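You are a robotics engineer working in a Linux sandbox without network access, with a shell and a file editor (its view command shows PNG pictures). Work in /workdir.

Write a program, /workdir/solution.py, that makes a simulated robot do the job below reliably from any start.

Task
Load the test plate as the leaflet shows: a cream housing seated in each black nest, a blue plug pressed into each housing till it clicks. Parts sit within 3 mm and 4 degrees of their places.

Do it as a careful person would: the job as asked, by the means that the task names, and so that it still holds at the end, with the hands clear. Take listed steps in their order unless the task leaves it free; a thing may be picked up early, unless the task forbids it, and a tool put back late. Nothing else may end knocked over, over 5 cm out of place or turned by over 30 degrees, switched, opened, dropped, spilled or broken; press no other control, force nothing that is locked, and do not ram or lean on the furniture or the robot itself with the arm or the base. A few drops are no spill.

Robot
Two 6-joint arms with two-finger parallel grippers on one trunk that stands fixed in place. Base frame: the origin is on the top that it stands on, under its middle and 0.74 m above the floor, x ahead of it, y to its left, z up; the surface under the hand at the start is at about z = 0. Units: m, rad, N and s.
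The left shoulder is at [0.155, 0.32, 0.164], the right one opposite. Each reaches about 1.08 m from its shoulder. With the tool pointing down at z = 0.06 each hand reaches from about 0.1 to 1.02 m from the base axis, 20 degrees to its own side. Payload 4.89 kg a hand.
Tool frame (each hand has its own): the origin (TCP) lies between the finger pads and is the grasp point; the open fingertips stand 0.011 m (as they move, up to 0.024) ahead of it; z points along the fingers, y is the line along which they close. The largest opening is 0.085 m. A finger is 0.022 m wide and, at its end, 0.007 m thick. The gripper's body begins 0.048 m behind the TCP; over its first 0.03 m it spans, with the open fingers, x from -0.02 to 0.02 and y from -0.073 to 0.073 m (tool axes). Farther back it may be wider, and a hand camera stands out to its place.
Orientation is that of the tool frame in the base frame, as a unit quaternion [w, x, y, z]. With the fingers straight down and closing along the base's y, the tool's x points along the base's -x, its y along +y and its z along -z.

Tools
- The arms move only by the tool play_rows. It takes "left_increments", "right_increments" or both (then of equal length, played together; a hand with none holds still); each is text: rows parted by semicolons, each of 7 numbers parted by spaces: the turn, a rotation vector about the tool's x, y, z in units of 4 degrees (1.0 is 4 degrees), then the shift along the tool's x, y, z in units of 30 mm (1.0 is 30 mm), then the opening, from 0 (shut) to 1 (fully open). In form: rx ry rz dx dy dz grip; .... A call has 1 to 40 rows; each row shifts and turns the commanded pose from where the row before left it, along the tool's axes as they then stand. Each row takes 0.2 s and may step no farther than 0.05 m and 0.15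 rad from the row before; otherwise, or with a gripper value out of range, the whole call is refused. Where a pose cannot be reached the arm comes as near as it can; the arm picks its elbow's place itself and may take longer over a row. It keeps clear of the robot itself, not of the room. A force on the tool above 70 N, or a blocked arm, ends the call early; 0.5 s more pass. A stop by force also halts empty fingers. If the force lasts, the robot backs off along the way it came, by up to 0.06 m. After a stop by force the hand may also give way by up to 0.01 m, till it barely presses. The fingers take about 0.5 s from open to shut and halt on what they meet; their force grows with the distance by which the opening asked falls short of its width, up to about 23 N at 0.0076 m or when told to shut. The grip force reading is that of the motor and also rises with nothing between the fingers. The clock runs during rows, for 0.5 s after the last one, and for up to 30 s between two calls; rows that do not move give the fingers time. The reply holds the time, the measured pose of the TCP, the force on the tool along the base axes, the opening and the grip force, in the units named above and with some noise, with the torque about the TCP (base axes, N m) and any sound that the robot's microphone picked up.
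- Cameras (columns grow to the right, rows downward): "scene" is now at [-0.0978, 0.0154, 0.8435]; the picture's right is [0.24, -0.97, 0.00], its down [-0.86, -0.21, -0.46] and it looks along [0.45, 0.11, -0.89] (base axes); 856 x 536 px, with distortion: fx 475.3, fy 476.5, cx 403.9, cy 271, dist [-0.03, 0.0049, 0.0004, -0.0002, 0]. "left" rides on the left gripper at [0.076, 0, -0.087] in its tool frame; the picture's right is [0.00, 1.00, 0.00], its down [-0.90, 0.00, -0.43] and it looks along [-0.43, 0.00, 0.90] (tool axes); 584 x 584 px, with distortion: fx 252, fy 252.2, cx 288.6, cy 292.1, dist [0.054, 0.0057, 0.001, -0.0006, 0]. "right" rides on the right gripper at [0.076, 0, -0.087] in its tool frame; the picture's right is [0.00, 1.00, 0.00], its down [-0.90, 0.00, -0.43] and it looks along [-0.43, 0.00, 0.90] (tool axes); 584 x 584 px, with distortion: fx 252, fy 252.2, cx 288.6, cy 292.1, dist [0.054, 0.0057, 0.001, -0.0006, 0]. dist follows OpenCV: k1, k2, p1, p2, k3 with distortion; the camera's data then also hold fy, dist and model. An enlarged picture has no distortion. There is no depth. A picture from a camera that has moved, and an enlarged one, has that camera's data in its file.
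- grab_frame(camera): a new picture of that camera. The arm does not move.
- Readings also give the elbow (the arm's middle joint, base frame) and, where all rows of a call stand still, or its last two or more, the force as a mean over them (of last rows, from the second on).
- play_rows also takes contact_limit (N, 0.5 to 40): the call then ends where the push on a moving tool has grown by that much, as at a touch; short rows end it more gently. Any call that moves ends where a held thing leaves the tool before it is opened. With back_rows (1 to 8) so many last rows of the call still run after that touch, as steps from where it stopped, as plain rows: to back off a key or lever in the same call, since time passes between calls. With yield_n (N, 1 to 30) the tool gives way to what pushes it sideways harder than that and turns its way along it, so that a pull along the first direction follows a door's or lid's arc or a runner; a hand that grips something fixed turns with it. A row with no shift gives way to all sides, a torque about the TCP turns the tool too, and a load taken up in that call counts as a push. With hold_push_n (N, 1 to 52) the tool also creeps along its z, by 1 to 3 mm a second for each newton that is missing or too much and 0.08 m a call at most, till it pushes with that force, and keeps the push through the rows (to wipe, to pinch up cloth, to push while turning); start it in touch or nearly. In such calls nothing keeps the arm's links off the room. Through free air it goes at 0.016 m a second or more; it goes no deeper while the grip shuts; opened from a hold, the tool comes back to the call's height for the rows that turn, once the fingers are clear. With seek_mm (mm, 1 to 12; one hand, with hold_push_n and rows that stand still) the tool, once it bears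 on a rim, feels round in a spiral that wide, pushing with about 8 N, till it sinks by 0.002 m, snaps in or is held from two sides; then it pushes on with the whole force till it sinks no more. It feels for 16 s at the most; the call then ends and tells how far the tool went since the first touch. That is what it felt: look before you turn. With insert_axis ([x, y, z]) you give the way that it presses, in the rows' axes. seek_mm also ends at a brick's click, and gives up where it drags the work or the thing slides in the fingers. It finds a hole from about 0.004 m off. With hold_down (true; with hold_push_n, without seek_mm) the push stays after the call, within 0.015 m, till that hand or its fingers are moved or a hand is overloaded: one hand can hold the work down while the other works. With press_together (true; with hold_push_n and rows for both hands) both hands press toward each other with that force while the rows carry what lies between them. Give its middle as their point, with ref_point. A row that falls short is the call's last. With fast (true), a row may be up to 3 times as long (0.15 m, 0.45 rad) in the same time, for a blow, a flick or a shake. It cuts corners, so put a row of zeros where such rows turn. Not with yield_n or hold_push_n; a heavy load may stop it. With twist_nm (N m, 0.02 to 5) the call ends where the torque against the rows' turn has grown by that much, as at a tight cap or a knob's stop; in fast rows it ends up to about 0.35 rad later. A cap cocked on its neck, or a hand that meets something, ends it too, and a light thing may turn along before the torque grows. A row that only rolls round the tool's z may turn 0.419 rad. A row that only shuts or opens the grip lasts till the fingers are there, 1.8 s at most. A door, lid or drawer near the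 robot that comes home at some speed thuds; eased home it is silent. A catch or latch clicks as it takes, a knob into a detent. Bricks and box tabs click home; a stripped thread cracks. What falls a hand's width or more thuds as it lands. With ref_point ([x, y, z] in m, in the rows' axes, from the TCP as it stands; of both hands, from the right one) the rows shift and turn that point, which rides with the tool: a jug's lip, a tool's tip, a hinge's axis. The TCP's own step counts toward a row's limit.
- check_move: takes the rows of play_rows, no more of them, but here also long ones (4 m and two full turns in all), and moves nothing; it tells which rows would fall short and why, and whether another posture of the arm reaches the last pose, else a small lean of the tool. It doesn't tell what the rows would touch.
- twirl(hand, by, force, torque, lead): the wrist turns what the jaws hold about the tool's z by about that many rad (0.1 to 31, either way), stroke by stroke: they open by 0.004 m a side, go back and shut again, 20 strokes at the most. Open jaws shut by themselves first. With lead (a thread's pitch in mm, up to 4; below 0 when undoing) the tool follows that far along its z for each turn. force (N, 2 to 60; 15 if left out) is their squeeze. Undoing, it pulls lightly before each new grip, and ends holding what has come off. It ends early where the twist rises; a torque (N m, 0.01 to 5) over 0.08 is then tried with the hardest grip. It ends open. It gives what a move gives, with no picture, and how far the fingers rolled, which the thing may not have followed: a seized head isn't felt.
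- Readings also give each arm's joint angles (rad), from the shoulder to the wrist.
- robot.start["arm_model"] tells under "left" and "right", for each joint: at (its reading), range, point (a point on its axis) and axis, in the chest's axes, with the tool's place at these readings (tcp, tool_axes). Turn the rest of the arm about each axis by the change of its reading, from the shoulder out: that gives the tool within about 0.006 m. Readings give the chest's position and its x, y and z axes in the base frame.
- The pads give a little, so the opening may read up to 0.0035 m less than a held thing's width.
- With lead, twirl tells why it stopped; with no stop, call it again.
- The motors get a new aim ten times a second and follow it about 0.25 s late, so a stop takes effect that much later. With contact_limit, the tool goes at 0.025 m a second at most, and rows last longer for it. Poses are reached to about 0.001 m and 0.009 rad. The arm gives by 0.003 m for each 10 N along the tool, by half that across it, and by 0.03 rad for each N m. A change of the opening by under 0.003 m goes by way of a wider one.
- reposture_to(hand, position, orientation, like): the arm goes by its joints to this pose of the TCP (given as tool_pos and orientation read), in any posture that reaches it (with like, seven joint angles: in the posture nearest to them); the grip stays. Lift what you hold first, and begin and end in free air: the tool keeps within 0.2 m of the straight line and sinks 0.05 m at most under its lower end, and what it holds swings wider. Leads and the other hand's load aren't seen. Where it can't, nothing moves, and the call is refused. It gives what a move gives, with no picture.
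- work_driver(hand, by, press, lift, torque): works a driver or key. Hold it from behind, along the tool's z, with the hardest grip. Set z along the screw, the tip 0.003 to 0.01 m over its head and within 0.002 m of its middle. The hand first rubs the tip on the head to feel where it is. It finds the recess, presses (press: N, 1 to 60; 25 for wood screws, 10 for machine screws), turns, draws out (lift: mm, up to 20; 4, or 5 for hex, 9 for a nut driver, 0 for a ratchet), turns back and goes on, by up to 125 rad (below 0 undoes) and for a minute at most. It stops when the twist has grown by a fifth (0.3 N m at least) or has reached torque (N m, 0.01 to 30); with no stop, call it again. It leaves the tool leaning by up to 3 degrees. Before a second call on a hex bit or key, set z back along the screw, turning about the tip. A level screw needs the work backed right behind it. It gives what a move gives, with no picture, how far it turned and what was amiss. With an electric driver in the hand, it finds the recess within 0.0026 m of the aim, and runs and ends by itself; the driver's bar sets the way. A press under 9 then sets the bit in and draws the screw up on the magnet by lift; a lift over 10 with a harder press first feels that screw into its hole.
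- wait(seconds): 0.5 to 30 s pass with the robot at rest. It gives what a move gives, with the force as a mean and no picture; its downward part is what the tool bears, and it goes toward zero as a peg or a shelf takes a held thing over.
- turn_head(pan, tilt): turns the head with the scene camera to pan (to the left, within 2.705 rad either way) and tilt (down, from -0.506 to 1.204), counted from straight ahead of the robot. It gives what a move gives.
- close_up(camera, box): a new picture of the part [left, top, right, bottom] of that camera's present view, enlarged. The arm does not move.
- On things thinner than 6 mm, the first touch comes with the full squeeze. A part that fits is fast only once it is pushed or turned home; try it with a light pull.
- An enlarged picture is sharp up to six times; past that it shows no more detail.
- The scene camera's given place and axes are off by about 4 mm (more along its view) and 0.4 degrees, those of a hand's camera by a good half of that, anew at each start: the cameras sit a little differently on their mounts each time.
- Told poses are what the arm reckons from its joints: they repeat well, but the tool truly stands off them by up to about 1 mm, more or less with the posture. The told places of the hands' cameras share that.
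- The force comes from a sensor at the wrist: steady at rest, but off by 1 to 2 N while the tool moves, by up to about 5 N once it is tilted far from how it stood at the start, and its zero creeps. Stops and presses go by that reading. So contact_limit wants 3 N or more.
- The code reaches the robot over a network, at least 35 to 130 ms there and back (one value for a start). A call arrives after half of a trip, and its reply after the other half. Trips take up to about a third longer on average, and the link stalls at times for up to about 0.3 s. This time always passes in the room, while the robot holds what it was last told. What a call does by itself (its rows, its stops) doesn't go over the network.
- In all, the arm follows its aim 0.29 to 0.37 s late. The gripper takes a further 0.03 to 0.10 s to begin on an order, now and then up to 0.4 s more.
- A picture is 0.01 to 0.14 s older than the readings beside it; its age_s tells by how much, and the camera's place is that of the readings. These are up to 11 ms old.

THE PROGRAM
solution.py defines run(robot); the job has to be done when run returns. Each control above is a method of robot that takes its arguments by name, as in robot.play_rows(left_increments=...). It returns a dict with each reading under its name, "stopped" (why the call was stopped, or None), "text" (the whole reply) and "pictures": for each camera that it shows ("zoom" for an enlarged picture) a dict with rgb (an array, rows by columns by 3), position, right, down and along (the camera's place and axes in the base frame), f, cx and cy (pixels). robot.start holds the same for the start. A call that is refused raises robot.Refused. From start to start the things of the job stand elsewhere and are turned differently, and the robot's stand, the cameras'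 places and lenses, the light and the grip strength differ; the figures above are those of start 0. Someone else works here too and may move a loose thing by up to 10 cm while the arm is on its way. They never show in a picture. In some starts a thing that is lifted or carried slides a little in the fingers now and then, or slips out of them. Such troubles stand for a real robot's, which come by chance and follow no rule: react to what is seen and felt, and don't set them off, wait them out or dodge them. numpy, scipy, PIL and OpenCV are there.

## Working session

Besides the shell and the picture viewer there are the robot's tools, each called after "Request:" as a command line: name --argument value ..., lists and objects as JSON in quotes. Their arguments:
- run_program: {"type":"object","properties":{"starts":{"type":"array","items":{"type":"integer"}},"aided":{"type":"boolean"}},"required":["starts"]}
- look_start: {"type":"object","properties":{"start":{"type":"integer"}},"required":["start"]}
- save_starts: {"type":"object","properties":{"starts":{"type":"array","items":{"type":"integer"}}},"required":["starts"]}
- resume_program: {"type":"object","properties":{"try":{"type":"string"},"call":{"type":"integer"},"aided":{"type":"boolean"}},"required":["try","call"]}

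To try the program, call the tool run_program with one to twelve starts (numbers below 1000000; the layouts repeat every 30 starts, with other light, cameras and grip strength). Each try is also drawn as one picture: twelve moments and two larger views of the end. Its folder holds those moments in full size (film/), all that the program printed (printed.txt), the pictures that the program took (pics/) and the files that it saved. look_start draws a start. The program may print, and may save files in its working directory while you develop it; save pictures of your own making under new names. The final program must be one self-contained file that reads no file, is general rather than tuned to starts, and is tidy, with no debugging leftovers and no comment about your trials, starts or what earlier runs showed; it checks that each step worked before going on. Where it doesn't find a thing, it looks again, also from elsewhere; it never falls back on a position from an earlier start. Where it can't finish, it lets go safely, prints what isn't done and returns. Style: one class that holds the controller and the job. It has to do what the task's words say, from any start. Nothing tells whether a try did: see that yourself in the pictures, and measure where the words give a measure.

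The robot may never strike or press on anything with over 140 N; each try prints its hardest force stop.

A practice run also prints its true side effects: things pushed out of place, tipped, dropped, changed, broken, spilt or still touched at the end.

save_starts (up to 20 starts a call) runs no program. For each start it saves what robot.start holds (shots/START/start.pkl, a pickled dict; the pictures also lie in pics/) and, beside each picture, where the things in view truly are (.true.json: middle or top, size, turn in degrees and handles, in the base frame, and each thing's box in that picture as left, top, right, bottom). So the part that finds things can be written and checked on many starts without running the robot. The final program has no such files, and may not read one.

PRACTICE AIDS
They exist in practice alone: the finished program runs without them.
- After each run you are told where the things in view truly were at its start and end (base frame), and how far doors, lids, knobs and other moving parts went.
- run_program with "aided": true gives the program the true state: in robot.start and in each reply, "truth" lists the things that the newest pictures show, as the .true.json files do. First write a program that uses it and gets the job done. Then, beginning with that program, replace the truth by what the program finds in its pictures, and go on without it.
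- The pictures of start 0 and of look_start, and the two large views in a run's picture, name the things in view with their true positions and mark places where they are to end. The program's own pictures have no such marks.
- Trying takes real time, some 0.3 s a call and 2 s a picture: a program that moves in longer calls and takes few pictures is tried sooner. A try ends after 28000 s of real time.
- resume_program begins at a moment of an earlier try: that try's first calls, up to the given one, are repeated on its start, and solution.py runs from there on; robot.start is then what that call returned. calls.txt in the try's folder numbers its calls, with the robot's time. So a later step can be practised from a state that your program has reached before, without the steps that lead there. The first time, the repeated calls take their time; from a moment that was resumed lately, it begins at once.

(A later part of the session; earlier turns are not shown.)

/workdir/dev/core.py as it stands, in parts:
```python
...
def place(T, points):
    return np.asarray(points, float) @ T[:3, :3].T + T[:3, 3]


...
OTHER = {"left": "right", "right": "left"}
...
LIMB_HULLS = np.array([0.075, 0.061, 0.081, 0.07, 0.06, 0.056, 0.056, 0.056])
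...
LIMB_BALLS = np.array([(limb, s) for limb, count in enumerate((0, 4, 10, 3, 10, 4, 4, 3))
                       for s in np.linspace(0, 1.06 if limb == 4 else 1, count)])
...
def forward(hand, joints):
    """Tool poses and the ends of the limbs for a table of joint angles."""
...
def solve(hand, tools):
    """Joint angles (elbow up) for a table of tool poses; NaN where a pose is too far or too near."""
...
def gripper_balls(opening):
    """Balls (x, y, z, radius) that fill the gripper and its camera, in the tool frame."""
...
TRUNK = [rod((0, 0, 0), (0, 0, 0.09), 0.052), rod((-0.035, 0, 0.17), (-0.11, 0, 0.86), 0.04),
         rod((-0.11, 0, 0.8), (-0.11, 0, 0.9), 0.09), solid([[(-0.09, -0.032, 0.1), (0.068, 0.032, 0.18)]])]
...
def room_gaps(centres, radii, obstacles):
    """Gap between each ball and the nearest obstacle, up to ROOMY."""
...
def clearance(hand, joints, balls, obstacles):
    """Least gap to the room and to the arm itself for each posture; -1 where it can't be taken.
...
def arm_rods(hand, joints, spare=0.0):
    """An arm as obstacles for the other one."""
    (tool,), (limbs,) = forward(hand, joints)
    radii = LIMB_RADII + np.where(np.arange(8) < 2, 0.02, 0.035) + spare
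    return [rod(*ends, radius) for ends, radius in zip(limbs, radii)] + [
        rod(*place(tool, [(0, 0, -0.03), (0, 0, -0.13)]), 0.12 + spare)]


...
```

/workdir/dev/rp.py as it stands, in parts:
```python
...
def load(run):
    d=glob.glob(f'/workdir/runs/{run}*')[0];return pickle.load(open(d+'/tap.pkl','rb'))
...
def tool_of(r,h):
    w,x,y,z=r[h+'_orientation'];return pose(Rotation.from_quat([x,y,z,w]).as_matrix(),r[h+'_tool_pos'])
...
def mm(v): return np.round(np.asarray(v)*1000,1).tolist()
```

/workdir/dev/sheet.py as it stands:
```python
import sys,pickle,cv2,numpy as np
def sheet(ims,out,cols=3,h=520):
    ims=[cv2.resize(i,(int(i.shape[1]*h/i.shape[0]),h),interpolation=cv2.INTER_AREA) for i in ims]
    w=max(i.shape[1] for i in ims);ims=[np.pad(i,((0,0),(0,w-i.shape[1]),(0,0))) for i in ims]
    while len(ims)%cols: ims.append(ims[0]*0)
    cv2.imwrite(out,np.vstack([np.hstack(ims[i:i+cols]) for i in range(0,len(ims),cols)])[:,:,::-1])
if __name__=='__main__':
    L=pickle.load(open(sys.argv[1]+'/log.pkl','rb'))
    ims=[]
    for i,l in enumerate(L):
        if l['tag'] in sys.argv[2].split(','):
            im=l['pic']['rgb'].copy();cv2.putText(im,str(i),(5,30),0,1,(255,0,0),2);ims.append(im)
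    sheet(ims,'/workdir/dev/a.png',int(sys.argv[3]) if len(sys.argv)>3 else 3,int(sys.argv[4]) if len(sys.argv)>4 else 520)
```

```bash
cd /workdir/dev; sed -n 1,370p p9_job.py
```

```text
# ---------------------------------------------------------------- the job

UNSEEN_ROOM = [solid([[(0.4, -2, 0), (2, 2, 0.28)], [(0.66, -2, 0), (2, 2, 2)], [(-2, -2, 0), (2, -0.59, 2)]])]
LEVELS = (0, 0.012, 0.031, 0.062, 0.093)
TOUCH = 6
ROUGH = 6 * MM
LEAST_WORTH = 0.18
GOOD_WORTH = 0.4
AWKWARD = 2.4
NO_WAY = 5.0


class PlateLoader:
    """Finds the plate and the parts, seats three housings and presses a plug into each."""

    def __init__(self, robot):
        self.robot, self.reading = robot, robot.start
        self.random = np.random.default_rng(0)
        self.grip = {hand: 1.0 for hand in SIDE}
        self.mats, self.mounts = {}, {}
        self.fixtures = UNSEEN_ROOM
        self.scenery = []
        self.plate = self.bare = self.allowed = self.last_seen = None
        self.parts = []
        self.held = None
        self.spare = 0.0
        self.surveyed = self.clicked = False

    # ------------------------------------------------------------ moving

    def tool(self, hand):
        w, x, y, z = self.reading[hand + "_orientation"]
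        return pose(Rotation.from_quat([x, y, z, w]).as_matrix(), self.reading[hand + "_tool_pos"])

    def joints(self, hand):
        return np.clip(solve(hand, self.tool(hand))[0], JOINT_LOW + 0.001, JOINT_HIGH - 0.001)

    def postures(self):
        return {hand: self.joints(hand) for hand in SIDE}

    def opening(self, hand):
        return self.reading[hand + "_opening"]

    def play(self, hand, poses, **guards):
        """Takes the tool through the poses. False if a touch that the guards ask for ends the move."""
        for first in range(0, len(poses), 39):
            stretch = np.array([self.tool(hand), *poses[first:first + 39], poses[:first + 39][-1]])
            steps = inverse(stretch[:-1]) @ stretch[1:]
            rows = np.c_[rotation_of(steps) / (4 * DEGREE), steps[:, :3, 3] / 0.03, [self.grip[hand]] * len(steps)]
            text = "; ".join(" ".join(f"{value:.5f}" for value in row) for row in rows)
            self.reading = self.robot.play_rows(**{hand + "_increments": text}, **guards)
            stopped = self.reading["stopped"]
            self.clicked |= "snap" in self.reading["text"]
            self.check_hold()
            if stopped and (not guards or "its limit" in stopped or "blocked" in stopped):
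                raise RuntimeError(stopped)
            if stopped:
                return False
        return True

    def check_hold(self):
        held = self.held
        if held and (self.opening(held.hand) < held.width - 8 * MM or "left the tool" in (self.reading["stopped"] or "")):
            self.held, held.part.pose = None, self.tool(held.hand) @ held.pose
            self.lose(held.part)
            raise RuntimeError(f"the {held.part.kind.name} has slipped out")

    def line(self, hand, goal, step=0.02, **guards):
        return self.play(hand, straight(self.tool(hand), goal, step), **guards)

    def set_grip(self, hand, opening):
        if self.grip[hand] != opening / WIDEST:
            self.grip[hand] = opening / WIDEST
            self.play(hand, [self.tool(hand)])

    def room(self, *without):
        """All that an arm must keep off, apart from the bench and the other arm."""
        without += (self.held.part,) if self.held else ()
        return TRUNK + self.fixtures + obstacles_of(
            [part for part in self.parts if all(part is not other for other in without)])

    def other_arm(self, hand, balls):
        """The other arm as obstacles, with less room round it where this one stands that close already."""
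        other = OTHER[hand]
        gap = clearance(hand, self.joints(hand), balls, arm_rods(other, self.joints(other), self.spare))[0]
        return arm_rods(other, self.joints(other), self.spare + np.clip(gap - 5 * MM, -0.06, 0))

    def travel(self, hand, goal):
        """Takes the arm to a posture by a free way; a part is carried low and gently."""
        balls = gripper_balls(self.opening(hand))
        loaded = self.held and self.held.hand == hand
        if loaded:
            balls = np.vstack([balls, carried(self.held.part.kind.balls, self.held.pose)])
        obstacles = self.room() + [floor(0.025)] + self.other_arm(hand, balls)
        way = route(hand, self.joints(hand), goal, lambda joints: clearance(hand, joints, balls, obstacles),
                    12 if loaded else -1.5, self.random)
        if way is None:
            raise RuntimeError(f"no free way for the {hand} arm")
        step, poses = 0.025 if loaded else 0.04, []
        for start, end in zip(way, way[1:]):
            fine = forward(hand, [start, *sweep(start, end, 0.004)])[0]
            distance, angle = apart(fine[:-1], fine[1:])
            run = np.cumsum(np.maximum(distance / step, angle / 0.13))
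            marks = np.searchsorted(run, np.linspace(0, run[-1], int(run[-1]) + 2)[1:-1])
            poses += [*fine[marks + 1], fine[-1], fine[-1]]
        self.play(hand, poses)
        if apart(self.tool(hand), poses[-1])[0] > 0.015:
            self.spare = min(self.spare + 0.01, 0.03)
            raise RuntimeError(f"the {hand} arm fell short")

    def park(self, hand, posture):
        if np.abs(self.joints(hand) - posture).max() > 0.03:
            self.travel(hand, posture)

    def make_way(self, hand, postures):
        """Parks the other arm; where this hand's arm hinders that, it rises first."""
        other = OTHER[hand]
        try:
            self.park(other, postures[other])
        except RuntimeError:
            self.park(hand, hanging(hand, self.joints(hand)[0], 0.27, 0.62))
            self.park(other, postures[other])

    def back_off(self, hand, distance):
        """Draws the open hand back along its own axis, as far as it is free to."""
        poses = straight(self.tool(hand), self.tool(hand) @ shift(z=-distance), 0.015)
        balls = gripper_balls(self.opening(hand))
        gaps = clearance(hand, solve(hand, poses), balls, TRUNK + self.fixtures + self.other_arm(hand, balls))
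        count = np.argmax(np.r_[gaps, -1] < min(gaps[0], 0) - MM)
        self.play(hand, poses[:count])

    # ------------------------------------------------------------ looking

    def view_of(self, camera, picture):
        view = make_view(picture, self.mats.get(camera, MAT))
        if camera in SIDE:
            tool = self.tool(camera)
            mount = self.mounts.setdefault(camera, Record(eye=place(inverse(tool), view.eye), agreement=0.6))
            if mount.agreement < 0.78 and self.opening(camera) > WIDEST - MM:
                self.mounts[camera] = max(mount, find_mount(view, tool), key=lambda mount: mount.agreement)
            view.eye = place(tool, self.mounts[camera].eye)
        return masked(view, [points for hand in SIDE for points in robot_solids(hand, self.tool(hand), self.opening(hand))])

    def look(self, camera):
        self.reading = self.robot.wait(seconds=0.5)
        picture = self.robot.grab_frame(camera=camera)["pictures"][camera]
        mat = mat_colour(picture["rgb"])
        if mat is not None:
            self.mats[camera] = mat
        return self.view_of(camera, picture)

    def zoom(self, camera, view, points):
        """An enlarged view of some points in the camera's present view."""
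        pixels, _ = project(view, points)
        box = np.clip([pixels.min(0) - 12, pixels.max(0) + 12], 0, view.clear.shape[::-1])
        return self.view_of(camera, self.robot.close_up(camera=camera, box=box.astype(int).ravel().tolist())["pictures"]["zoom"])

    def cost_with_glare(self, plan):
        """A hand whose camera burns the picture out sees the housings badly, so the other is preferred."""
        return plan.cost + 5 * max(self.mats.get(plan.hand, MAT)[2] - 5.05, 0)

    def face(self, point, eyes=()):
        """Brings a hand's camera near a point, away from earlier eyes. Gives that hand, or None."""
        looks = plan_looks(point, eyes, self.room() + [floor(0.06)], self.postures(), self.random)
        if not looks:
            return None
        look = min(looks, key=self.cost_with_glare)
        self.make_way(look.hand, look.postures)
        self.set_grip(look.hand, WIDEST)
        self.travel(look.hand, look.postures[look.hand])
        return look.hand

    def look_at(self, point, eyes=()):
        """A list with the view of a point from near, or an empty one where no camera gets there."""
        camera = self.face(point, eyes)
        return [self.look(camera)] if camera else []

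    def things(self, without=None):
        """All that is known to show in the pictures, as convex solids with their colours."""
        return self.scenery + [(points, part.kind.colour) for part in self.parts if part is not without
                               for points in solids_of(part.kind.model, part.pose)]

    def clear_for(self, view, part, colour="none"):
        """The view without all that stands before a part, and without the other things of a colour."""
        return uncovered(among(view, self.things(part)), middle_of(part), colour)

    def glance(self, hand, *postures):
        """A list with the view from the first of the postures that the arm gets to, or an empty one."""
        for posture in postures:
            with suppress(RuntimeError):
                self.travel(hand, posture)
                return [self.look(hand)]
        return []

    def look_round(self):
        """First views of the bench. The left shoulder keeps still: it is low enough to hit a housing."""
        for hand in SIDE:
            self.line(hand, shift(z=max(0.4 - self.tool(hand)[2, 3], 0)) @ self.tool(hand), 0.04)
        self.park("right", hanging("right", 0, 0.3, 0.62))
        swing = self.joints("left")[0]
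        views = self.glance("left", hanging("left", swing, 0.4, 0.42, 2.9))
        views += self.glance("left", hanging("left", swing, 0.27, 0.62, -QUARTER))
        views.append(self.look("scene"))
        self.park("left", hanging("left", swing, 0.27, 0.62))
        for T in (shift(0.4, 0, 0.42) @ turn(z=2.6), shift(0.27, 0.1, 0.33)):
            views += self.glance("right", *solve("right", [shift(y=-y) @ T @ DOWN for y in (0, 0.05, 0.1, 0.2)]))
        return views

    def map_bench(self, views):
        """Finds the plate, the leaflet and the bare mat. True if the plate shows clearly."""
        self.plate, agreement = find_plate(views)
        leaflet, _ = find_leaflet(views, self.plate)
        mat = np.max([colour_on(BENCH, view, "mat")[0] for view in views], 0) > 0.8
        mat = ndimage.binary_opening(mat, np.ones((3, 3))) & (BENCH[..., 1] > self.plate[1, 3] - 0.42)
        if not mat.any():
            return False
        low, high = np.percentile(BENCH[mat], [0.2, 99.8], axis=0)
        self.allowed = ((BENCH > low - 0.01) & (BENCH < high + 0.01)).all(2)
        self.bare = mat & (BENCH[..., 1] > self.plate[1, 3] - 0.34)
        self.fixtures = fixtures_of(self.plate, leaflet, max(high[0] - 0.02, self.plate[0, 3] + 0.3))
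        self.scenery = [(solids_of(BOARD, leaflet)[0], "cream blue")]
        self.scenery += [(upright, "") for upright in solids_of(PLATE, self.plate)[4::4]]
        self.last_seen = self.plate[:3, 3]
        return agreement > 0.4

    def missing(self):
        return [kind for kind in (HOUSINGS, PLUGS) if sum(part.kind is kind for part in self.parts) < 3]

    def is_over_plate(self, spot):
        x, y, _ = place(inverse(self.plate), spot)
        return -0.15 < x < 0.09 and abs(y) < 0.19

    def levels_at(self, spot):
        """The heights on which a part may lie near a spot: the bench, the plate, a nest or a seated housing."""
        piled = any(part.nest is not None and length((middle_of(part) - spot)[:2]) < 0.09 for part in self.parts)
        return LEVELS[:5 if piled else 3 if self.is_over_plate(spot) else 1]

    def unknown_spots(self, kind, views):
        """Where the views show a kind's colour that no known thing accounts for, the clearest first."""
        views = [masked(view, [points for points, _ in self.things()]) for view in views]
        return sorted([(spot, score) for level in LEVELS for spot, score in likely_spots(kind, views, self.allowed, level)
                       if level in self.levels_at(spot)], key=lambda pair: -pair[1])

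    def find_parts(self, views, puzzles=None):
        """Adds the parts that the views show and that aren't known yet.

        With a list of puzzles, a part may lie any way up; the list gathers the spots tried for that.
        """
        for kind in self.missing():
            tried = []
            while kind in self.missing() and len(tried) < (8 if puzzles is None else 3):
                spot, score = next((pair for pair in self.unknown_spots(kind, views)
                                    if not count_near(pair[0], tried, 0.8 * kind.reach + 0.01)), (None, 0))
                if spot is None:
                    break
                tried.append(spot)
                views, levels = [among(view, self.things()) for view in views], self.levels_at(spot)
                found = identify(kind, kind.rests, spot, levels, views, kind.reach, UP if puzzles is None else None)
                if puzzles is not None and found[1] < GOOD_WORTH and score > 0.45 and count_near(spot, puzzles, 0.07) < 3:
                    puzzles.append(spot)
                    found = better(found, identify(kind, kind.tumbles, spot, levels, views, kind.reach))
                balls = carried(kind.balls, found[0])
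                others = obstacles_of([part for part in self.parts if kind is PLUGS or part.kind is kind])
                if found[1] > LEAST_WORTH and room_gaps(balls[:, :3], 0.3 * balls[:, 3], others).min() > 0:
                    self.parts.append(new_part(kind, found[0], ROUGH))

    def survey(self):
        views = self.look_round()
        self.map_bench(views)
        self.find_parts(views)
        for _ in range(3):
            views += self.look_at(place(self.plate, (0.03, 0, 0.03)))
            self.surveyed = self.map_bench(views)
            if self.surveyed:
                return
        raise RuntimeError("the plate can't be made out")

    def search_parts(self):
        """Looks over the bench, outward from where a part was last seen, till all six are known."""
        if self.last_seen is None:
            return
        spots = [self.plate[:3, 3] + (x, y, 0) for x in (-0.27, -0.05, 0.14) for y in (-0.3, -0.1, 0.1, 0.3)]
        views, puzzles = [], []
        for spot in [self.last_seen, *sorted(spots, key=lambda spot: length(spot - self.last_seen))]:
            if self.missing():
                spot = (*spot[:2], 0.08 if HOUSINGS in self.missing() else 0.02)
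                views = views[-1:] or self.look_at(spot)
                views += self.look_at(spot, [view.eye for view in views])
                if views:
                    self.find_parts(views, puzzles)
        self.last_seen = None

    def lose(self, part):
        """Forgets a part, which may have fallen and may have knocked others."""
        self.parts = [other for other in self.parts if other is not part]
        self.last_seen = part.pose[:3, 3]
        for other in self.parts:
            if part.kind is HOUSINGS and length((other.pose - part.pose)[:2, 3]) < 0.2:
                other.margin = ROUGH

    def locate(self, part, view, reaches, enough):
        """The part's pose in a view: as it was thought to lie, else any way up within the reaches."""
        kind, views, spot = part.kind, [among(view, self.things(part))], middle_of(part)
        found, levels = refit(kind, part.pose, views), self.levels_at(spot)
        for reach in reaches:
            if found[1] < enough:
                found = better(found, identify(kind, kind.rests, spot, levels, views, reach, part.pose[:3, 2]))
        if found[1] < enough / 2:
            found = better(found, identify(kind, kind.tumbles, spot, levels, views, reaches[0]))
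        if found[1] < LEAST_WORTH:
            self.lose(part)
            raise RuntimeError(f"the {kind.name} isn't where it was")
        return spun_like(found[0], part.pose) if kind is PLUGS else found[0]

    def settle_plug(self, plug, view):
        """A plug's size tells its distance only roughly: slides it along the line of sight onto what it lies on."""
        if angle_between(plug.pose[:3, 2], UP) < 4 * DEGREE:
            plug.pose = spun_like(shift(*plug.pose[:3, 3]), plug.pose)
        lowest, middle = place(plug.pose, PLUG.points)[:, 2].min(), middle_of(plug)
        down = (middle - view.eye) / (view.eye - middle)[2]
        falls = [lowest - top for top in PLATE_TOPS
                 if plate_top(place(inverse(self.plate), middle + down * (lowest - top))) == top]
        fall = min(falls, key=abs, default=0)
        plug.pose = shift(*down * (fall - MM if fall < 0.013 else 5 * MM)) @ plug.pose

    def find_again(self, part, camera):
        """Measures a part anew from near, unless it is hidden; it may have been moved or may have toppled."""
        view = self.look(camera)
        if shown_share(part.kind.model, part.pose, self.clear_for(view, part)) < 0.3:
            return
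        part.pose, part.margin = self.locate(part, view, (part.kind.reach, 0.11), GOOD_WORTH), MM
        if part.kind is HOUSINGS:
            part.pose, _ = polish(HOUSING, part.pose, self.clear_for(view, part), LOOSE, part.pose)
        else:
            close = self.zoom(camera, view, place(part.pose, 2 * PLUG.points - PLUG.middle))
            part.pose = self.locate(part, close, (0.008,), 0.7)
            self.settle_plug(part, close)

    def look_over(self, parts):
        """Looks from near at the parts that are only roughly known. False if there was none."""
        rough = [part for part in parts if part.margin == ROUGH]
        for part in rough:
            part.margin = MM
            camera = self.face(middle_of(part))
            if camera and (part.nest is None or not self.is_in_place(part, self.look(camera))):
                self.find_again(part, camera)
                self.claim(part)
        return bool(rough)

    def claim(self, part):
        """Counts a part as placed if it is found sitting in an open place; a plug must have clicked there."""
        for kind, nest in self.open_places():
            distance, angle = apart(spun_like(part.pose, self.place_of(kind, nest)) if kind is PLUGS else part.pose,
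                                    self.place_of(kind, nest))
            if kind is part.kind and distance < kind.leeway and angle < 5 * DEGREE and (kind is HOUSINGS or part.clicked):
                part.nest = nest

    # ------------------------------------------------------------ choosing

    def loose(self, kind=None):
        return [part for part in self.parts if part.nest is None and (kind is None or part.kind is kind)]

    def home(self, kind, nest):
        return next((part for part in self.parts if part.kind is kind and part.nest == nest), None)

    def open_places(self):
        """The places still to fill, in the leaflet's order: (kind of part, nest)."""
        return [(kind, nest) for kind in (HOUSINGS, PLUGS) for nest in range(3) if not self.home(kind, nest)]

    def place_of(self, kind, nest):
```

```bash
cd /workdir/dev; sed -n 371,720p p9_job.py
```

```text
        housing = self.home(HOUSINGS, nest)
        seat = housing.pose if housing else self.plate @ SEATS[nest]
        return seat @ PORT if kind is PLUGS else seat

    def in_the_way(self, kind, nest):
        """The loose parts that lie where a part is to go."""
        balls = carried(kind.balls, self.place_of(kind, nest))
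        return [part for part in self.loose() if room_gaps(balls[:, :3], balls[:, 3], obstacles_of([part])).min() < 2 * MM]

    def moves_now(self, part, goals):
        return sorted(plan_moves(part, goals, self.room(part), self.postures()), key=self.cost_with_glare)

    def moves_later(self, part, nests):
        """Ways to bring a part to its next place once some more nests are loaded."""
        waiting = [self.place_of(kind, nest) for kind, nest in self.open_places()
                   if kind is part.kind and not (kind is HOUSINGS and nest in nests)]
        done = [other for other in self.parts if other.nest is not None]
        done += [new_part(HOUSINGS, self.place_of(HOUSINGS, nest), 1.5 * MM) for nest in nests]
        postures = self.postures()
        for hand, nest in itertools.product(SIDE, nests):
            over = solve(hand, shift(z=0.1) @ self.place_of(HOUSINGS, nest) @ DOWN)[0]
            postures[hand] = postures[hand] if np.isnan(over).any() else over
        return plan_moves(part, waiting[:1] if part.kind is HOUSINGS else waiting[-1:],
                          TRUNK + self.fixtures + obstacles_of(done), postures)

    def free_stands(self, part, stands):
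        """Poses on bare mat, clear of all things and of the low shoulders, the nearest to the plate first."""
        spare = ndimage.distance_transform_edt(self.bare) * CELL
        spots = BENCH[::5, ::5][spare[::5, ::5] > 0.03]
        spots = spots[np.min([length((spots - shoulder_of(hand))[:, :2]) for hand in SIDE], 0) > 0.29]
        room, poses = self.room(part), [part.pose]
        for spot in spots[np.argsort(length(spots - self.plate[:3, 3]))]:
            for T in shift(*spot) @ stands:
                balls = carried(part.kind.balls, T)
                cells = (balls[:, 1::-1] - BENCH[0, 0, 1::-1]).T / CELL
                if (all(length(T[:3, 3] - other[:3, 3]) > 0.07 or apart(T, other)[1] > 0.1 for other in poses)
                        and (ndimage.map_coordinates(spare, cells, order=0) > balls[:, 3] + 0.008).all()
                        and room_gaps(balls[:, :3], balls[:, 3], room).min() > 0.025):
                    poses.append(T)
        return poses[1:101]

    def plan_setting_down(self, part):
        """A move that stands a part where it can be taken at any time, or that leads on to a better stand."""
        kind, nests = part.kind, [nest for kind, nest in self.open_places() if kind is HOUSINGS]
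        upright = angle_between(part.pose[:3, 2], UP) < 0.3
        moves = self.moves_now(part, self.free_stands(part, kind.stands[0]))
        for move in moves[:25]:
            onward = self.moves_later(new_part(kind, move.goal), nests if kind is PLUGS else nests[:-1])
            if onward and onward[0].cost < AWKWARD - 0.6:
                return move
        if upright or moves:
            return None if upright else moves[0]
        for rank in range(1, len(kind.stands)):
            for move in self.moves_now(part, self.free_stands(part, kind.stands[rank]))[:40:2]:
                there = new_part(kind, move.goal)
                if plan_moves(there, shift(*middle_of(there)[:2]) @ np.vstack(kind.stands[:rank]),
                              self.room(part), self.postures()):
                    return move
        return None

    def plan_clearing(self, part):
        """A move that takes away a neighbour which shuts a part in; a housing with its plug stays."""
        goals = self.free_stands(part, np.vstack(part.kind.stands))[::5]
        if part.margin == ROUGH or self.moves_now(part, goals):
            return None
        for other in self.parts:
            movable = other.nest is None or not self.home(PLUGS, other.nest)
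            if (other is not part and movable and other.handled < 4 and length(middle_of(other) - middle_of(part)) < 0.16
                    and plan_moves(part, goals, self.room(part, other), self.postures())):
                nest, other.nest = other.nest, None
                move = self.plan_setting_down(other)
                if move:
                    return move
                other.nest = nest
        return None

    def next_housing(self, nest):
        """The best move that fills a nest, and the parts that it would shut in or that hinder it."""
        blocking = self.in_the_way(HOUSINGS, nest)
        best, least, hindered = None, np.inf, blocking or self.loose(HOUSINGS)
        for part in self.loose(HOUSINGS):
            if any(other is not part for other in blocking):
                continue
            for move in self.moves_now(part, [self.place_of(HOUSINGS, nest)])[:1]:
                others = [other for other in self.loose() if other is not part]
                later = [min([later.cost for later in self.moves_later(other, [nest])] + [NO_WAY]) for other in others]
                if move.cost + sum(later) < least:
                    best, least, move.nest = move, move.cost + sum(later), nest
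                    hindered = [other for other, cost in zip(others, later) if cost > AWKWARD]
        return best, hindered

    def next_plug(self, nests):
        """The first move of the best sharing out of the plugs among the nests, and the plugs left without one."""
        plugs, moves = self.loose(PLUGS), {}
        costs = np.full((len(nests), len(plugs)), NO_WAY)
        for (row, nest), (column, plug) in itertools.product(enumerate(nests), enumerate(plugs)):
            if all(other is plug for other in self.in_the_way(PLUGS, nest)):
                for move in self.moves_now(plug, [self.place_of(PLUGS, nest)])[:1]:
                    moves[row, column], costs[row, column], move.nest = move, min(move.cost, NO_WAY - 1), nest
        chosen = [moves[pair] for pair in zip(*linear_sum_assignment(costs)) if pair in moves]
        return next(iter(chosen), None), [plug for plug in plugs if all(move.part is not plug for move in chosen)]

    def choose_move(self):
        """The next move: it fills the next place, unless a loose part has to be brought to a better stand first."""
        kinds, nests = zip(*self.open_places())
        best, hindered = self.next_housing(nests[0]) if kinds[0] is HOUSINGS else self.next_plug(nests)
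        for plan in (self.plan_setting_down, self.plan_clearing):
            for part in sorted(hindered, key=lambda part: part.handled):
                move = plan(part) if part.handled < (3 if best else 7) else None
                if move:
                    return move
        return best

    # ------------------------------------------------------------ handling

    def approach(self, move):
        """Brings the open hand over the part and measures it; gives the move for where it truly lies."""
        part, hand, grasps = move.part, move.hand, move.part.kind.grasps
        for _ in range(4):
            self.make_way(hand, move.postures)
            self.set_grip(hand, grasps.opening[move.first])
            self.travel(hand, solve(hand, part.pose @ grasps.tool[move.first] @ shift(z=-part.kind.hover))[0])
            expected = part.pose
            self.find_again(part, hand)
            moves = plan_moves(part, [move.goal], self.room(part), self.postures(), [hand], move.first)
            if not moves or (move.nest is None and apart(part.pose, expected)[1] > 0.5):
                break
            moves[0].nest, move = move.nest, moves[0]
            hover = part.pose @ grasps.tool[move.first] @ shift(z=-part.kind.hover)
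            distance, angle = apart(self.tool(hand), hover)
            if distance < 0.02 and angle < 0.2 and np.abs(self.joints(OTHER[hand]) - move.postures[OTHER[hand]]).max() < 0.03:
                self.set_grip(hand, grasps.opening[move.first])
                self.line(hand, hover)
                return move
        raise RuntimeError(f"the {part.kind.name} can't be taken as planned")

    def pick(self, move):
        part, hand, grasps = move.part, move.hand, move.part.kind.grasps
        grasp = part.pose @ grasps.tool[move.first]
        free = self.line(hand, grasp, 0.01, contact_limit=TOUCH)
        if apart(self.tool(hand), grasp)[0] > 5 * MM:
            raise RuntimeError(f"the hand doesn't get down to the {part.kind.name}")
        if not free:
            self.line(hand, self.tool(hand) @ shift(z=-2 * MM))
        self.set_grip(hand, 0)
        if abs(self.opening(hand) + MM - grasps.width[move.first]) > 0.07 * grasps.width[move.first] + 2 * MM:
            raise RuntimeError(f"the {part.kind.name} isn't held as it should be")
        self.held = Record(hand=hand, part=part, pose=inverse(grasps.tool[move.second]), width=self.opening(hand),
                           opening=grasps.opening[move.first], origin=self.tool(hand), lift=move.lift)
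        self.play(hand, straight(self.tool(hand), shift(z=0.025) @ grasp, 0.01)
                  + straight(shift(z=0.025) @ grasp, move.lift, 0.015))

    def measure_held(self, view, needed=True):
        """Measures how the part sits in the fingers; it can slide and tip between the pads."""
        held, kind, tool = self.held, self.held.part.kind, self.tool(self.held.hand)
        held.part.pose = start = tool @ held.pose
        T, agreement = fit_in_hand(kind, start, self.clear_for(view, held.part, kind.colour), tool)
        if agreement > 0.5:
            held.part.pose = spun_like(T, start) if kind is PLUGS else T
            held.pose = inverse(tool) @ held.part.pose
        elif needed:
            raise RuntimeError(f"the {kind.name} can't be made out in the hand")

    def measure_plate(self, view):
        """Measures the plate anew, so that the arm's small error is the same for part and nest."""
        view = masked(view, [points for part in self.parts for points in solids_of(part.kind.model, part.pose)])
        T, agreement = fit(PLATE, self.plate, [view], LEVEL, (6, 4, 3, 2, 2, 1.5))
        if agreement < 0.3 or apart(T, self.plate)[0] > 8 * MM:
            raise RuntimeError("the plate can't be made out")
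        self.plate = T
        self.fixtures[0] = solid(PLATE.boxes, T)

    def bring(self, T, step, **guards):
        """Moves the held part straight to a pose."""
        return self.line(self.held.hand, T @ inverse(self.held.pose), step, **guards)

    def ease(self, T):
        """Moves the held part to a pose through what should be free air; at a touch it goes back."""
        outset = self.tool(self.held.hand)
        if not self.bring(T, 0.01, contact_limit=TOUCH):
            self.line(self.held.hand, outset, 0.01)
            raise RuntimeError(f"the {self.held.part.kind.name} has met something")

    def height_over(self, T):
        return (self.tool(self.held.hand) @ self.held.pose)[2, 3] - T[2, 3]

    def seat_housing(self, nest, view):
        hand = self.held.hand
        self.measure_held(view)
        self.measure_plate(view)
        seat = self.place_of(HOUSINGS, nest)
        self.ease(shift(z=0.04) @ seat @ shift(x=6 * MM))
        for x, y in ((0.5, 0), (0.5, 0), (2, 0), (0.5, 1.5), (0.5, -1.5), (-0.7, 0)):
            aim = seat @ shift(x * MM, y * MM)
            self.ease(shift(z=0.016) @ aim @ shift(x=1.5 * MM))
            self.bring(shift(z=-5 * MM) @ aim, 0.003, contact_limit=TOUCH)
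            if self.height_over(seat) < 2.5 * MM:
                return
            self.line(hand, shift(z=0.01) @ self.tool(hand))
            self.measure_held(self.look(hand))
        raise RuntimeError("the housing doesn't go into its nest")

    def press_plug(self, nest, view):
        hand, plug, housing = self.held.hand, self.held.part, self.home(HOUSINGS, nest)
        plug.pose = self.tool(hand) @ self.held.pose
        if not self.is_in_place(housing, view):
            raise RuntimeError("the housing has left its place")
        close = self.zoom(hand, view, np.vstack([place(T, 1.5 * PLUG.points) for T in (plug.pose, housing.pose @ PORT)]))
        self.measure_held(close)
        housing.pose, _ = fit(HOUSING, housing.pose, [self.clear_for(close, housing, HOUSINGS.colour)],
                              (1e-4, 1e-4, 0.003, 0.002, 0.002, 1e-5), (2, 1.5, 1, 1))
        port = spun_like(housing.pose @ PORT, plug.pose)
        self.ease(shift(z=0.03) @ port)
        self.ease(shift(z=0.013) @ port)
        self.clicked = False
        self.bring(shift(z=-8 * MM) @ port, 0.002, contact_limit=16)
        if not self.clicked:
            axis = (self.tool(hand)[:3, :3].T @ -port[:3, 2]).round(4).tolist()
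            self.play(hand, [self.tool(hand)] * 8, hold_push_n=20, seek_mm=4, insert_axis=axis)
        if not self.clicked:
            raise RuntimeError("the plug hasn't clicked")
        plug.clicked = True

    def is_in_place(self, part, view):
        """Measures a part against its place. It counts as loose again if it is off, or fits much better elsewhere."""
        self.measure_plate(view)
        kind, plain = part.kind, self.clear_for(view, part, part.kind.colour)
        aim = self.plate @ SEATS[part.nest] if kind is HOUSINGS else self.place_of(PLUGS, part.nest)
        part.pose, agreement = fit(kind.model, aim, [plain], (1e-4, 1e-4, 0.03, 0.005, 0.005, 1e-5), FINE)
        distance, angle = apart(part.pose, aim)
        off = distance > kind.leeway or angle > 4 * DEGREE
        if kind is HOUSINGS and agreement < 0.48:
            rival, _ = refit(kind, aim, [among(view, self.things(part))])
            rival, its_agreement = polish(HOUSING, rival, plain, LOOSE, aim)
            distance, angle = apart(rival @ shift(*HOUSING.middle), aim @ shift(*HOUSING.middle))
            off |= its_agreement > 1.25 * agreement and (distance > 8 * MM or angle > 9 * DEGREE)
        if off or agreement < 0.2 or colour_shares(kind, part.pose, plain)[0] < kind.cover:
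            part.nest, part.margin = None, ROUGH
        return part.nest is not None

    def let_go(self):
        held, self.held = self.held, None
        held.part.pose, held.part.margin = self.tool(held.hand) @ held.pose, MM
        held.part.handled += 1
        self.set_grip(held.hand, held.opening)
        self.back_off(held.hand, held.part.kind.hover)

    def put(self, move):
        part, hand = move.part, move.hand
        self.travel(hand, solve(hand, move.hover)[0])
        view = self.look(hand)
        if move.nest is None:
            self.measure_held(view, needed=False)
            goal = spun_like(move.goal, part.pose) if part.kind is PLUGS else move.goal
            self.ease(shift(z=0.012) @ goal)
            self.bring(shift(z=-6 * MM) @ goal, 0.003, contact_limit=4)
        elif part.kind is HOUSINGS:
            self.seat_housing(move.nest, view)
        else:
            self.press_plug(move.nest, view)
        self.let_go()
        part.nest, part.doubts = move.nest, dict.fromkeys(SIDE, 0.0)
        if move.nest is None:
            self.find_again(part, hand)
        elif not self.is_in_place(part, self.look(hand)):
            raise RuntimeError(f"the {part.kind.name} hasn't stayed in its place")

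    def distrust(self, move):
        """Makes a failed grasp and those like it dearer."""
        tools = move.part.kind.grasps.tool
        distance, angle = apart(tools, tools[move.first])
        move.part.doubts[move.hand] += 0.5 * ramp(angle + 20 * distance, 0.9, 0) + 0.2 * self.random.random(len(tools))

    def recover(self, hand):
        """After a setback: a part still held goes back to where it was, and the hand comes clear."""
        if self.held:
            if self.tool(hand)[2, 3] > 0.06:
                self.line(hand, shift(z=0.025) @ self.tool(hand), 0.01, contact_limit=TOUCH)
            self.travel(hand, solve(hand, self.held.lift)[0])
            self.line(hand, shift(z=0.025) @ self.held.origin)
            self.line(hand, shift(z=-3 * MM) @ self.held.origin, 0.004, contact_limit=4)
            self.let_go()
            return
        self.set_grip(hand, min(max(self.opening(hand) + 0.025, self.grip[hand] * WIDEST), WIDEST))
        if self.tool(hand)[2, 3] < 0.24:
            self.back_off(hand, 0.24 - self.tool(hand)[2, 3])

    def next_move(self):
        """The next move, or None where there is none even after closer looks and further searches."""
        for _ in range(3):
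            self.search_parts()
            on_plate = [part for part in self.parts if self.is_over_plate(middle_of(part))]
            self.look_over([part for part in on_plate if part.nest is None] or on_plate)
            move = self.choose_move()
            if move or not (self.look_over(self.parts) or self.missing()):
                return move
            self.last_seen = self.plate[:3, 3]
        return None

    def load(self):
        """Fills the places one by one; after a setback it tries again, rather with another grasp."""
        for _ in range(20):
            move = None
            try:
                move = self.next_move() if self.open_places() else None
                if move is None:
                    return
                move = self.approach(move)
                self.pick(move)
                self.put(move)
            except (RuntimeError, self.robot.Refused) as setback:
                print("setback:", setback)
                if move:
                    self.distrust(move)
                    self.recover(move.hand)

    def stand_clear(self):
        """Sets down what is still held, right where it is, and raises both arms."""
        if self.held:
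            self.line(self.held.hand, shift(z=-0.3) @ self.tool(self.held.hand), 0.005, contact_limit=4)
            self.let_go()
        for hand in SIDE:
            self.park(hand, parkings(hand, self.joints(hand)[0], self.room())[0])

    def attempt(self, stage):
        """Runs a stage of the job. False if it has to be broken off."""
        try:
            stage()
        except (RuntimeError, ValueError, self.robot.Refused) as trouble:
            print("broken off:", trouble)
            return False
        return True

    def work(self):
        """Does the job; where it gets stuck, it stands clear, doubts what it has seen and begins again."""
        for _ in range(3):
            if self.surveyed or self.attempt(self.survey):
                self.attempt(self.load)
            self.attempt(self.stand_clear)
            if not self.open_places():
                return
            for part in self.loose():
                part.margin, part.handled = ROUGH, 0
        for kind, nest in self.open_places():
            print(f"not done: no {kind.name} in nest {nest + 1}")


def run(robot):
    PlateLoader(robot).work()
```

```bash
cd /workdir; cat dev/n.sh; sh dev/n.sh runs/033_start101 1 200 220 | tail -60; cat runs/033_start101/printed.txt; cat dev/rp.py
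```

```text
# n.sh run from to : notes between call numbers
awk -v a=${2:-0} -v b=${3:-9999} '{n=substr($1,2)+0; if(n>=a&&n<=b) print}' /workdir/runs/$1/notes.txt | sed 's/the commanded pose is now the measured one//; s/np.float64//g; s/, /,/g; s/\[.contact_limit.\]//' | cut -c1-${4:-190}
setback: the hand doesn't get down to the plug
setback: the right arm fell short
broken off: the right arm fell short
setback: the hand doesn't get down to the plug
# offline helpers: load a tap, rebuild views, draw overlays
import sys,pickle,glob
sys.path.insert(0,'/workdir/dev')
exec(open('/workdir/dev/final.py').read())
from sheet import sheet
def load(run):
    d=glob.glob(f'/workdir/runs/{run}*')[0];return pickle.load(open(d+'/tap.pkl','rb'))
def decode(r):
    r=dict(r)
    if r.get('pictures'): r['pictures']={c:{**p,'rgb':cv2.imdecode(p['rgb'],1)} for c,p in r['pictures'].items()}
    return r
def tool_of(r,h):
    w,x,y,z=r[h+'_orientation'];return pose(Rotation.from_quat([x,y,z,w]).as_matrix(),r[h+'_tool_pos'])
def state(L,i):
    while 'left_tool_pos' not in L[i][2]: i-=1
    return L[i][2]
def campose(p): return pose(Rotation.from_matrix(np.c_[p['right'],p['down'],p['along']]).as_matrix(),p['position'])
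_M={}
def mount(L,h):
    if (id(L),h) not in _M:
        I=[i for i,(n,a,r) in enumerate(L[:24]) if n=='start' or (n=='grab_frame' and a['camera']==h)][:3]
        m=max((find_mount(make_view(decode(L[i][2])['pictures'][h],MAT),tool_of(state(L,i),h)) for i in I),key=lambda m:m.agreement);m.L=L;_M[id(L),h]=m
    return _M[id(L),h]
def view_at(L,i):
    name,args,r=L[i];r=decode(r);cam=args['camera'];pic=r['pictures']['zoom' if name=='close_up' else cam]
    j=i
    while L[j][0]!='grab_frame': j-=1
    mat=mat_colour(decode(L[j][2])['pictures'][cam]['rgb']);st=state(L,i)
    v=make_view(pic,MAT if mat is None else mat)
    st=dict(st)
    if cam in SIDE:
        v.eye=place(tool_of(st,cam),mount(L,cam).eye)
    v=masked(v,[p for h in SIDE for p in robot_solids(h,tool_of(st,h),st[h+'_opening'])]);v.rgb=pic['rgb'];v.cam=cam
    v.tool=tool_of(st,cam) if cam in SIDE else None
    tr=r.get('truth') or [];v.truth=tr.get('things',[]) if isinstance(tr,dict) else tr
    return v
def hpose(t): return shift(*t['centre'])@turn(z=t['yaw']*DEGREE)@turn(y=-t['tilt']*DEGREE)@shift(*-HOUSING.middle)
def overlay(v,items,scale=2,crop=None,dim=True):
    im=cv2.resize(v.rgb,None,fx=scale,fy=scale,interpolation=cv2.INTER_CUBIC)
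    if dim: im=(im*(0.6+0.4*cv2.resize(v.clear,None,fx=scale,fy=scale))[...,None]).astype(np.uint8)
    for model,T,col in items:
        p,_=visible_edges(model,T,v,False)
        for q in project(v,p)[0]: cv2.circle(im,tuple(np.int32((q+.5)*scale*8-4)),8,col,-1,cv2.LINE_AA,3)
    if crop is not None:
        px=project(v,crop)[0];a=np.maximum(px.min(0)-25,0)*scale;b=(px.max(0)+25)*scale;im=im[int(a[1]):int(b[1]),int(a[0]):int(b[0])]
    return im
def mm(v): return np.round(np.asarray(v)*1000,1).tolist()awk: fatal: cannot open file `/workdir/runs/runs/033_start101/notes.txt' for reading: No such file or directory
```

```bash
cd /workdir; sh dev/n.sh 033_start101 90 140 220; cd dev; cat > w1.py <<'E'
exec(open('rp.py').read())
L=load('033_start101')
for i in (101,102,103,113,114,115,116,117,125):
    n,a,r=L[i]
    print('-----',i,n,{k:(v if not isinstance(v,str) else v.count(';')+1) for k,v in a.items()})
    t=r['text'].split('\n')
    print('\n'.join(l[:400] for l in t if not l.startswith(('left_','right_','chest','head','t:','truth','  ')) )[:900])
    print(r['right_tool_pos'],r['right_orientation'],r['left_joint angles'],r['right_joint angles'])
E
python w1.py
```

```text
[90 t251]   stop left [0.5,0.5,6.8] [0.6,0.5,1.9] ['heard: snap'] 
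[94 t255] plate [354.3,414.7] 0.03 [0.66]
[94 t255] place plug[338.1,525.9,116.5] y-179.8 t0.0 | err[-0.9,-0.1,0.5] y-138.0 t0 [0.57] 0.89
[94 t255] MOVE right plug [44.1,307.1] > 1 [339.7,415.8] cost 1.31 lean 24 g111 3.2s
[100 t273] again plug[42.3,304.5,14.0] y0.1 t0.0 | err[-0.7,0.5,1.0] y-173.0 t0 ([0.5],[]) ([0.78],[])
[102 t277] RECOVER RuntimeError: the hand doesn't get down to the plug
[104 t281] MOVE right plug [42.3,304.5] > 1 [339.7,415.8] cost 1.18 lean 22 g273 3.1s
[109 t289] again plug[42.7,303.3,14.7] y0.1 t4.6 | err[-0.3,-0.7,1.7] y-173.0 t0 ([0.48],[]) ([0.79],[])
[112 t297]   grip 0.018
[114 t300] RECOVER RuntimeError: the right arm fell short
[116 t302]   stop left [0.2,0.4,290.7] [-0.5,1.2,1.6] [] 
[119 t311] MOVE right plug [42.6,303.9] > 1 [339.7,415.8] cost 1.20 lean 15 g544 3.8s
[123 t321] again plug[41.5,303.9,15.0] y-90.0 t6.4 | err[-0.5,-0.1,2.0] y-172.0 t0 ([0.56],[]) ([0.84],[])
[125 t325] RECOVER RuntimeError: the hand doesn't get down to the plug
[127 t330] MOVE right plug [40.8,305.2] > 1 [339.7,415.8] cost 1.21 lean 22 g709 3.0s
[132 t340] again plug[40.8,305.0,14.0] y-89.9 t0.0 | err[-1.2,1.0,1.0] y-172.0 t0 ([0.61],[]) ([0.8],[])
[136 t348] again plug[41.3,303.5,15.0] y-89.8 t6.7 | err[-0.7,-0.5,2.0] y-172.0 t0 ([0.45],[]) ([0.73],[])
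[139 t356]   grip 0.018
----- 101 play_rows {'right_increments': 2}
right joints allow a turn about the tool's z of: [2.269, -3.665]
[0.018, 0.2798, 0.1148] [0.177, -0.378, 0.906, 0.075] [2.407, -0.234, 0.0, 0.997, 0.761, 1.578, 0.005] [1.525, 0.52, 0.0, 1.655, 2.468, 1.824, 0.698]
----- 102 play_rows {'right_increments': 9, 'contact_limit': 6}
right hand out of reach, approached as far as the arm can: row 5 (row 5: the arm would meet the robot's body; short by 0.01 m and 0.0 rad)
right joints allow a turn about the tool's z of: [0.0, -1.396]
[0.0277, 0.2902, 0.0788] [0.176, -0.378, 0.906, 0.074] [2.407, -0.234, 0.0, 0.997, 0.761, 1.578, 0.005] [1.511, 0.588, 0.0, 1.653, 2.538, 1.82, 0.684]
----- 103 play_rows {'right_increments': 2}
right joints allow a turn about the tool's z of: [0.0, -1.396]
[0.0277, 0.2901, 0.0788] [0.176, -0.378, 0.906, 0.074] [2.407, -0.234, 0.0, 0.997, 0.761, 1.578, 0.005] [1.511, 0.588, 0.0, 1.653, 2.538, 1.82, 0.684]
----- 113 play_rows {'right_increments': 7}
right hand out of reach, approached as far as the arm can: row 2 (row 2: the arm would meet the robot's body; short by 0.007 m and 0.0 rad)
right joints allow a turn about the tool's z of: [0.698, 0.0]
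[0.0443, 0.2962, 0.0503] [-0.136, 0.812, -0.539, -0.181] [2.407, -0.234, 0.0, 0.997, 0.761, 1.578, 0.005] [1.319, 0.599, 0.0, 1.787, 2.772, 1.321, -0.6]
----- 114 play_rows {'right_increments': 19}
right hand out of reach, approached as far as the arm can: row 1 (row 1: the arm would meet the robot's body; short by 0.024 m and 0.122 rad)
right joints allow a turn about the tool's z of: [0.698, 0.0]
[0.0443, 0.2963, 0.0504] [-0.136, 0.812, -0.539, -0.181] [2.407, -0.234, 0.0, 0.997, 0.761, 1.578, 0.005] [1.319, 0.599, 0.0, 1.787, 2.773, 1.321, -0.6]
----- 115 play_rows {'right_increments': 4}
right hand out of reach, approached as far as the arm can: row 1 (row 1: the arm would meet the robot's body; short by 0.024 m and 0.0 rad)
right joints allow a turn about the tool's z of: [0.698, 0.0]
[0.0443, 0.2963, 0.0504] [-0.136, 0.812, -0.539, -0.181] [2.407, -0.234, 0.0, 0.997, 0.761, 1.578, 0.005] [1.319, 0.599, 0.0, 1.787, 2.773, 1.321, -0.6]
----- 116 play_rows {'right_increments': 40, 'contact_limit': 4}
right joints allow a turn about the tool's z of: [1.047, -0.349]
stopped in row 4 (right hand): the force on the tool changed by as much as was asked; the commanded pose now lies on the row's line, as far along as the tool got
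[0.0445, 0.2967, 0.0411] [-0.136, 0.812, -0.539, -0.181] [2.407, -0.234, 0.0, 0.997, 0.761, 1.578, 0.005] [1.319, 0.616, 0.0, 1.789, 2.793, 1.321, -0.6]
----- 117 play_rows {'right_increments': 2}
right joints allow a turn about the tool's z of: [0.698, 0.0]
[0.0445, 0.2967, 0.041] [-0.136, 0.812, -0.539, -0.181] [2.407, -0.234, 0.0, 0.997, 0.761, 1.578, 0.005] [1.319, 0.616, 0.0, 1.789, 2.793, 1.321, -0.6]
----- 125 play_rows {'right_increments': 9, 'contact_limit': 6}
right hand out of reach, approached as far as the arm can: row 5 (row 5: the arm would meet the robot's body; short by 0.007 m and 0.0 rad)
right joints allow a turn about the tool's z of: [1.222, 0.0]
[0.0511, 0.292, 0.0766] [-0.072, 0.914, -0.377, -0.129] [2.407, -0.234, 0.0, 0.997, 0.761, 1.578, 0.005] [1.312, 0.571, 0.0, 1.634, 2.382, 1.332, -1.028]
```

```bash
cd /workdir/dev; cat > w2.py <<'E'
exec(open('rp.py').read())
import os
names='base shoulder upper elbow fore w1 w2 w3'.split()
for d in sorted(glob.glob('/workdir/runs/03[0-3]*')+glob.glob('/workdir/runs/02[6-9]*')):
    if not os.path.exists(d+'/tap.pkl'): continue
    L=pickle.load(open(d+'/tap.pkl','rb'))
    for i,(n,a,r) in enumerate(L):
        if 'would meet' in r.get('text',''):
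            line=[l for l in r['text'].split('\n') if 'would meet' in l][0]
            h=line.split()[0];o=OTHER[h]
            q=solve(h,tool_of(r,h))[0];qo=solve(o,tool_of(r,o))[0]
            (T,),(limbs,)=forward(h,q)
            balls=gripper_balls(r[h+'_opening'])
            held=place(T,balls[:,:3])
            limb,share=LIMB_BALLS[:,0].astype(int),LIMB_BALLS[:,1:]
            arm=limbs[limb,0]*(1-share)+limbs[limb,1]*share
            out=[]
            for k,ob in enumerate(TRUNK+arm_rods(o,qo)):
                nm=('trunk%d'%k if k<4 else (names+['grip'])[k-4])
                g=room_gaps(held,balls[:,3],[ob]);out.append((g.min(),nm,'ball%d'%(g.argmin()-len(balls))))
                g=room_gaps(arm,LIMB_HULLS[limb],[ob]);out.append((g.min(),nm,names[limb[g.argmin()]]))
            out.sort()
            print(d[14:],i,h,mm(T[:3,3]),line.split('short by')[1][:22],[(round(g*1000),a,b) for g,a,b in out[:3] if g<0.03], round(1000*clearance(h,q,balls,[])[0]))
E
python w2.py
```

```text
029_start55 102 right [161.9, 330.0, 72.1]  0.01 m and 0.0 rad) [(15, 'base', 'ball-2')] 30
029_start71 122 right [28.3, 290.0, 74.5]  0.009 m and 0.0 rad) [(25, 'trunk1', 'w2'), (26, 'base', 'ball-58')] 30
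029_start71 136 right [49.8, 290.3, 66.3]  0.009 m and 0.0 rad) [(13, 'base', 'ball-24')] 30
029_start71 146 right [29.3, 291.0, 78.0]  0.009 m and 0.0 rad) [(16, 'base', 'ball-2')] 30
032_start85 109 right [161.4, 329.7, 69.2]  0.01 m and 0.0 rad) [(15, 'base', 'ball-2')] 30
033_start101 102 right [27.7, 290.2, 78.8]  0.01 m and 0.0 rad) [(25, 'trunk1', 'w2'), (26, 'base', 'ball-58')] 30
033_start101 113 right [44.3, 296.2, 50.3]  0.007 m and 0.0 rad) [(21, 'base', 'ball-35'), (24, 'trunk3', 'w2')] 30
033_start101 114 right [44.3, 296.3, 50.4]  0.024 m and 0.122 rad [(21, 'base', 'ball-35'), (24, 'trunk3', 'w2')] 30
033_start101 115 right [44.3, 296.3, 50.4]  0.024 m and 0.0 rad) [(21, 'base', 'ball-35'), (24, 'trunk3', 'w2')] 30
033_start101 125 right [51.1, 292.0, 76.6]  0.007 m and 0.0 rad) [(12, 'base', 'ball-24')] 30
```

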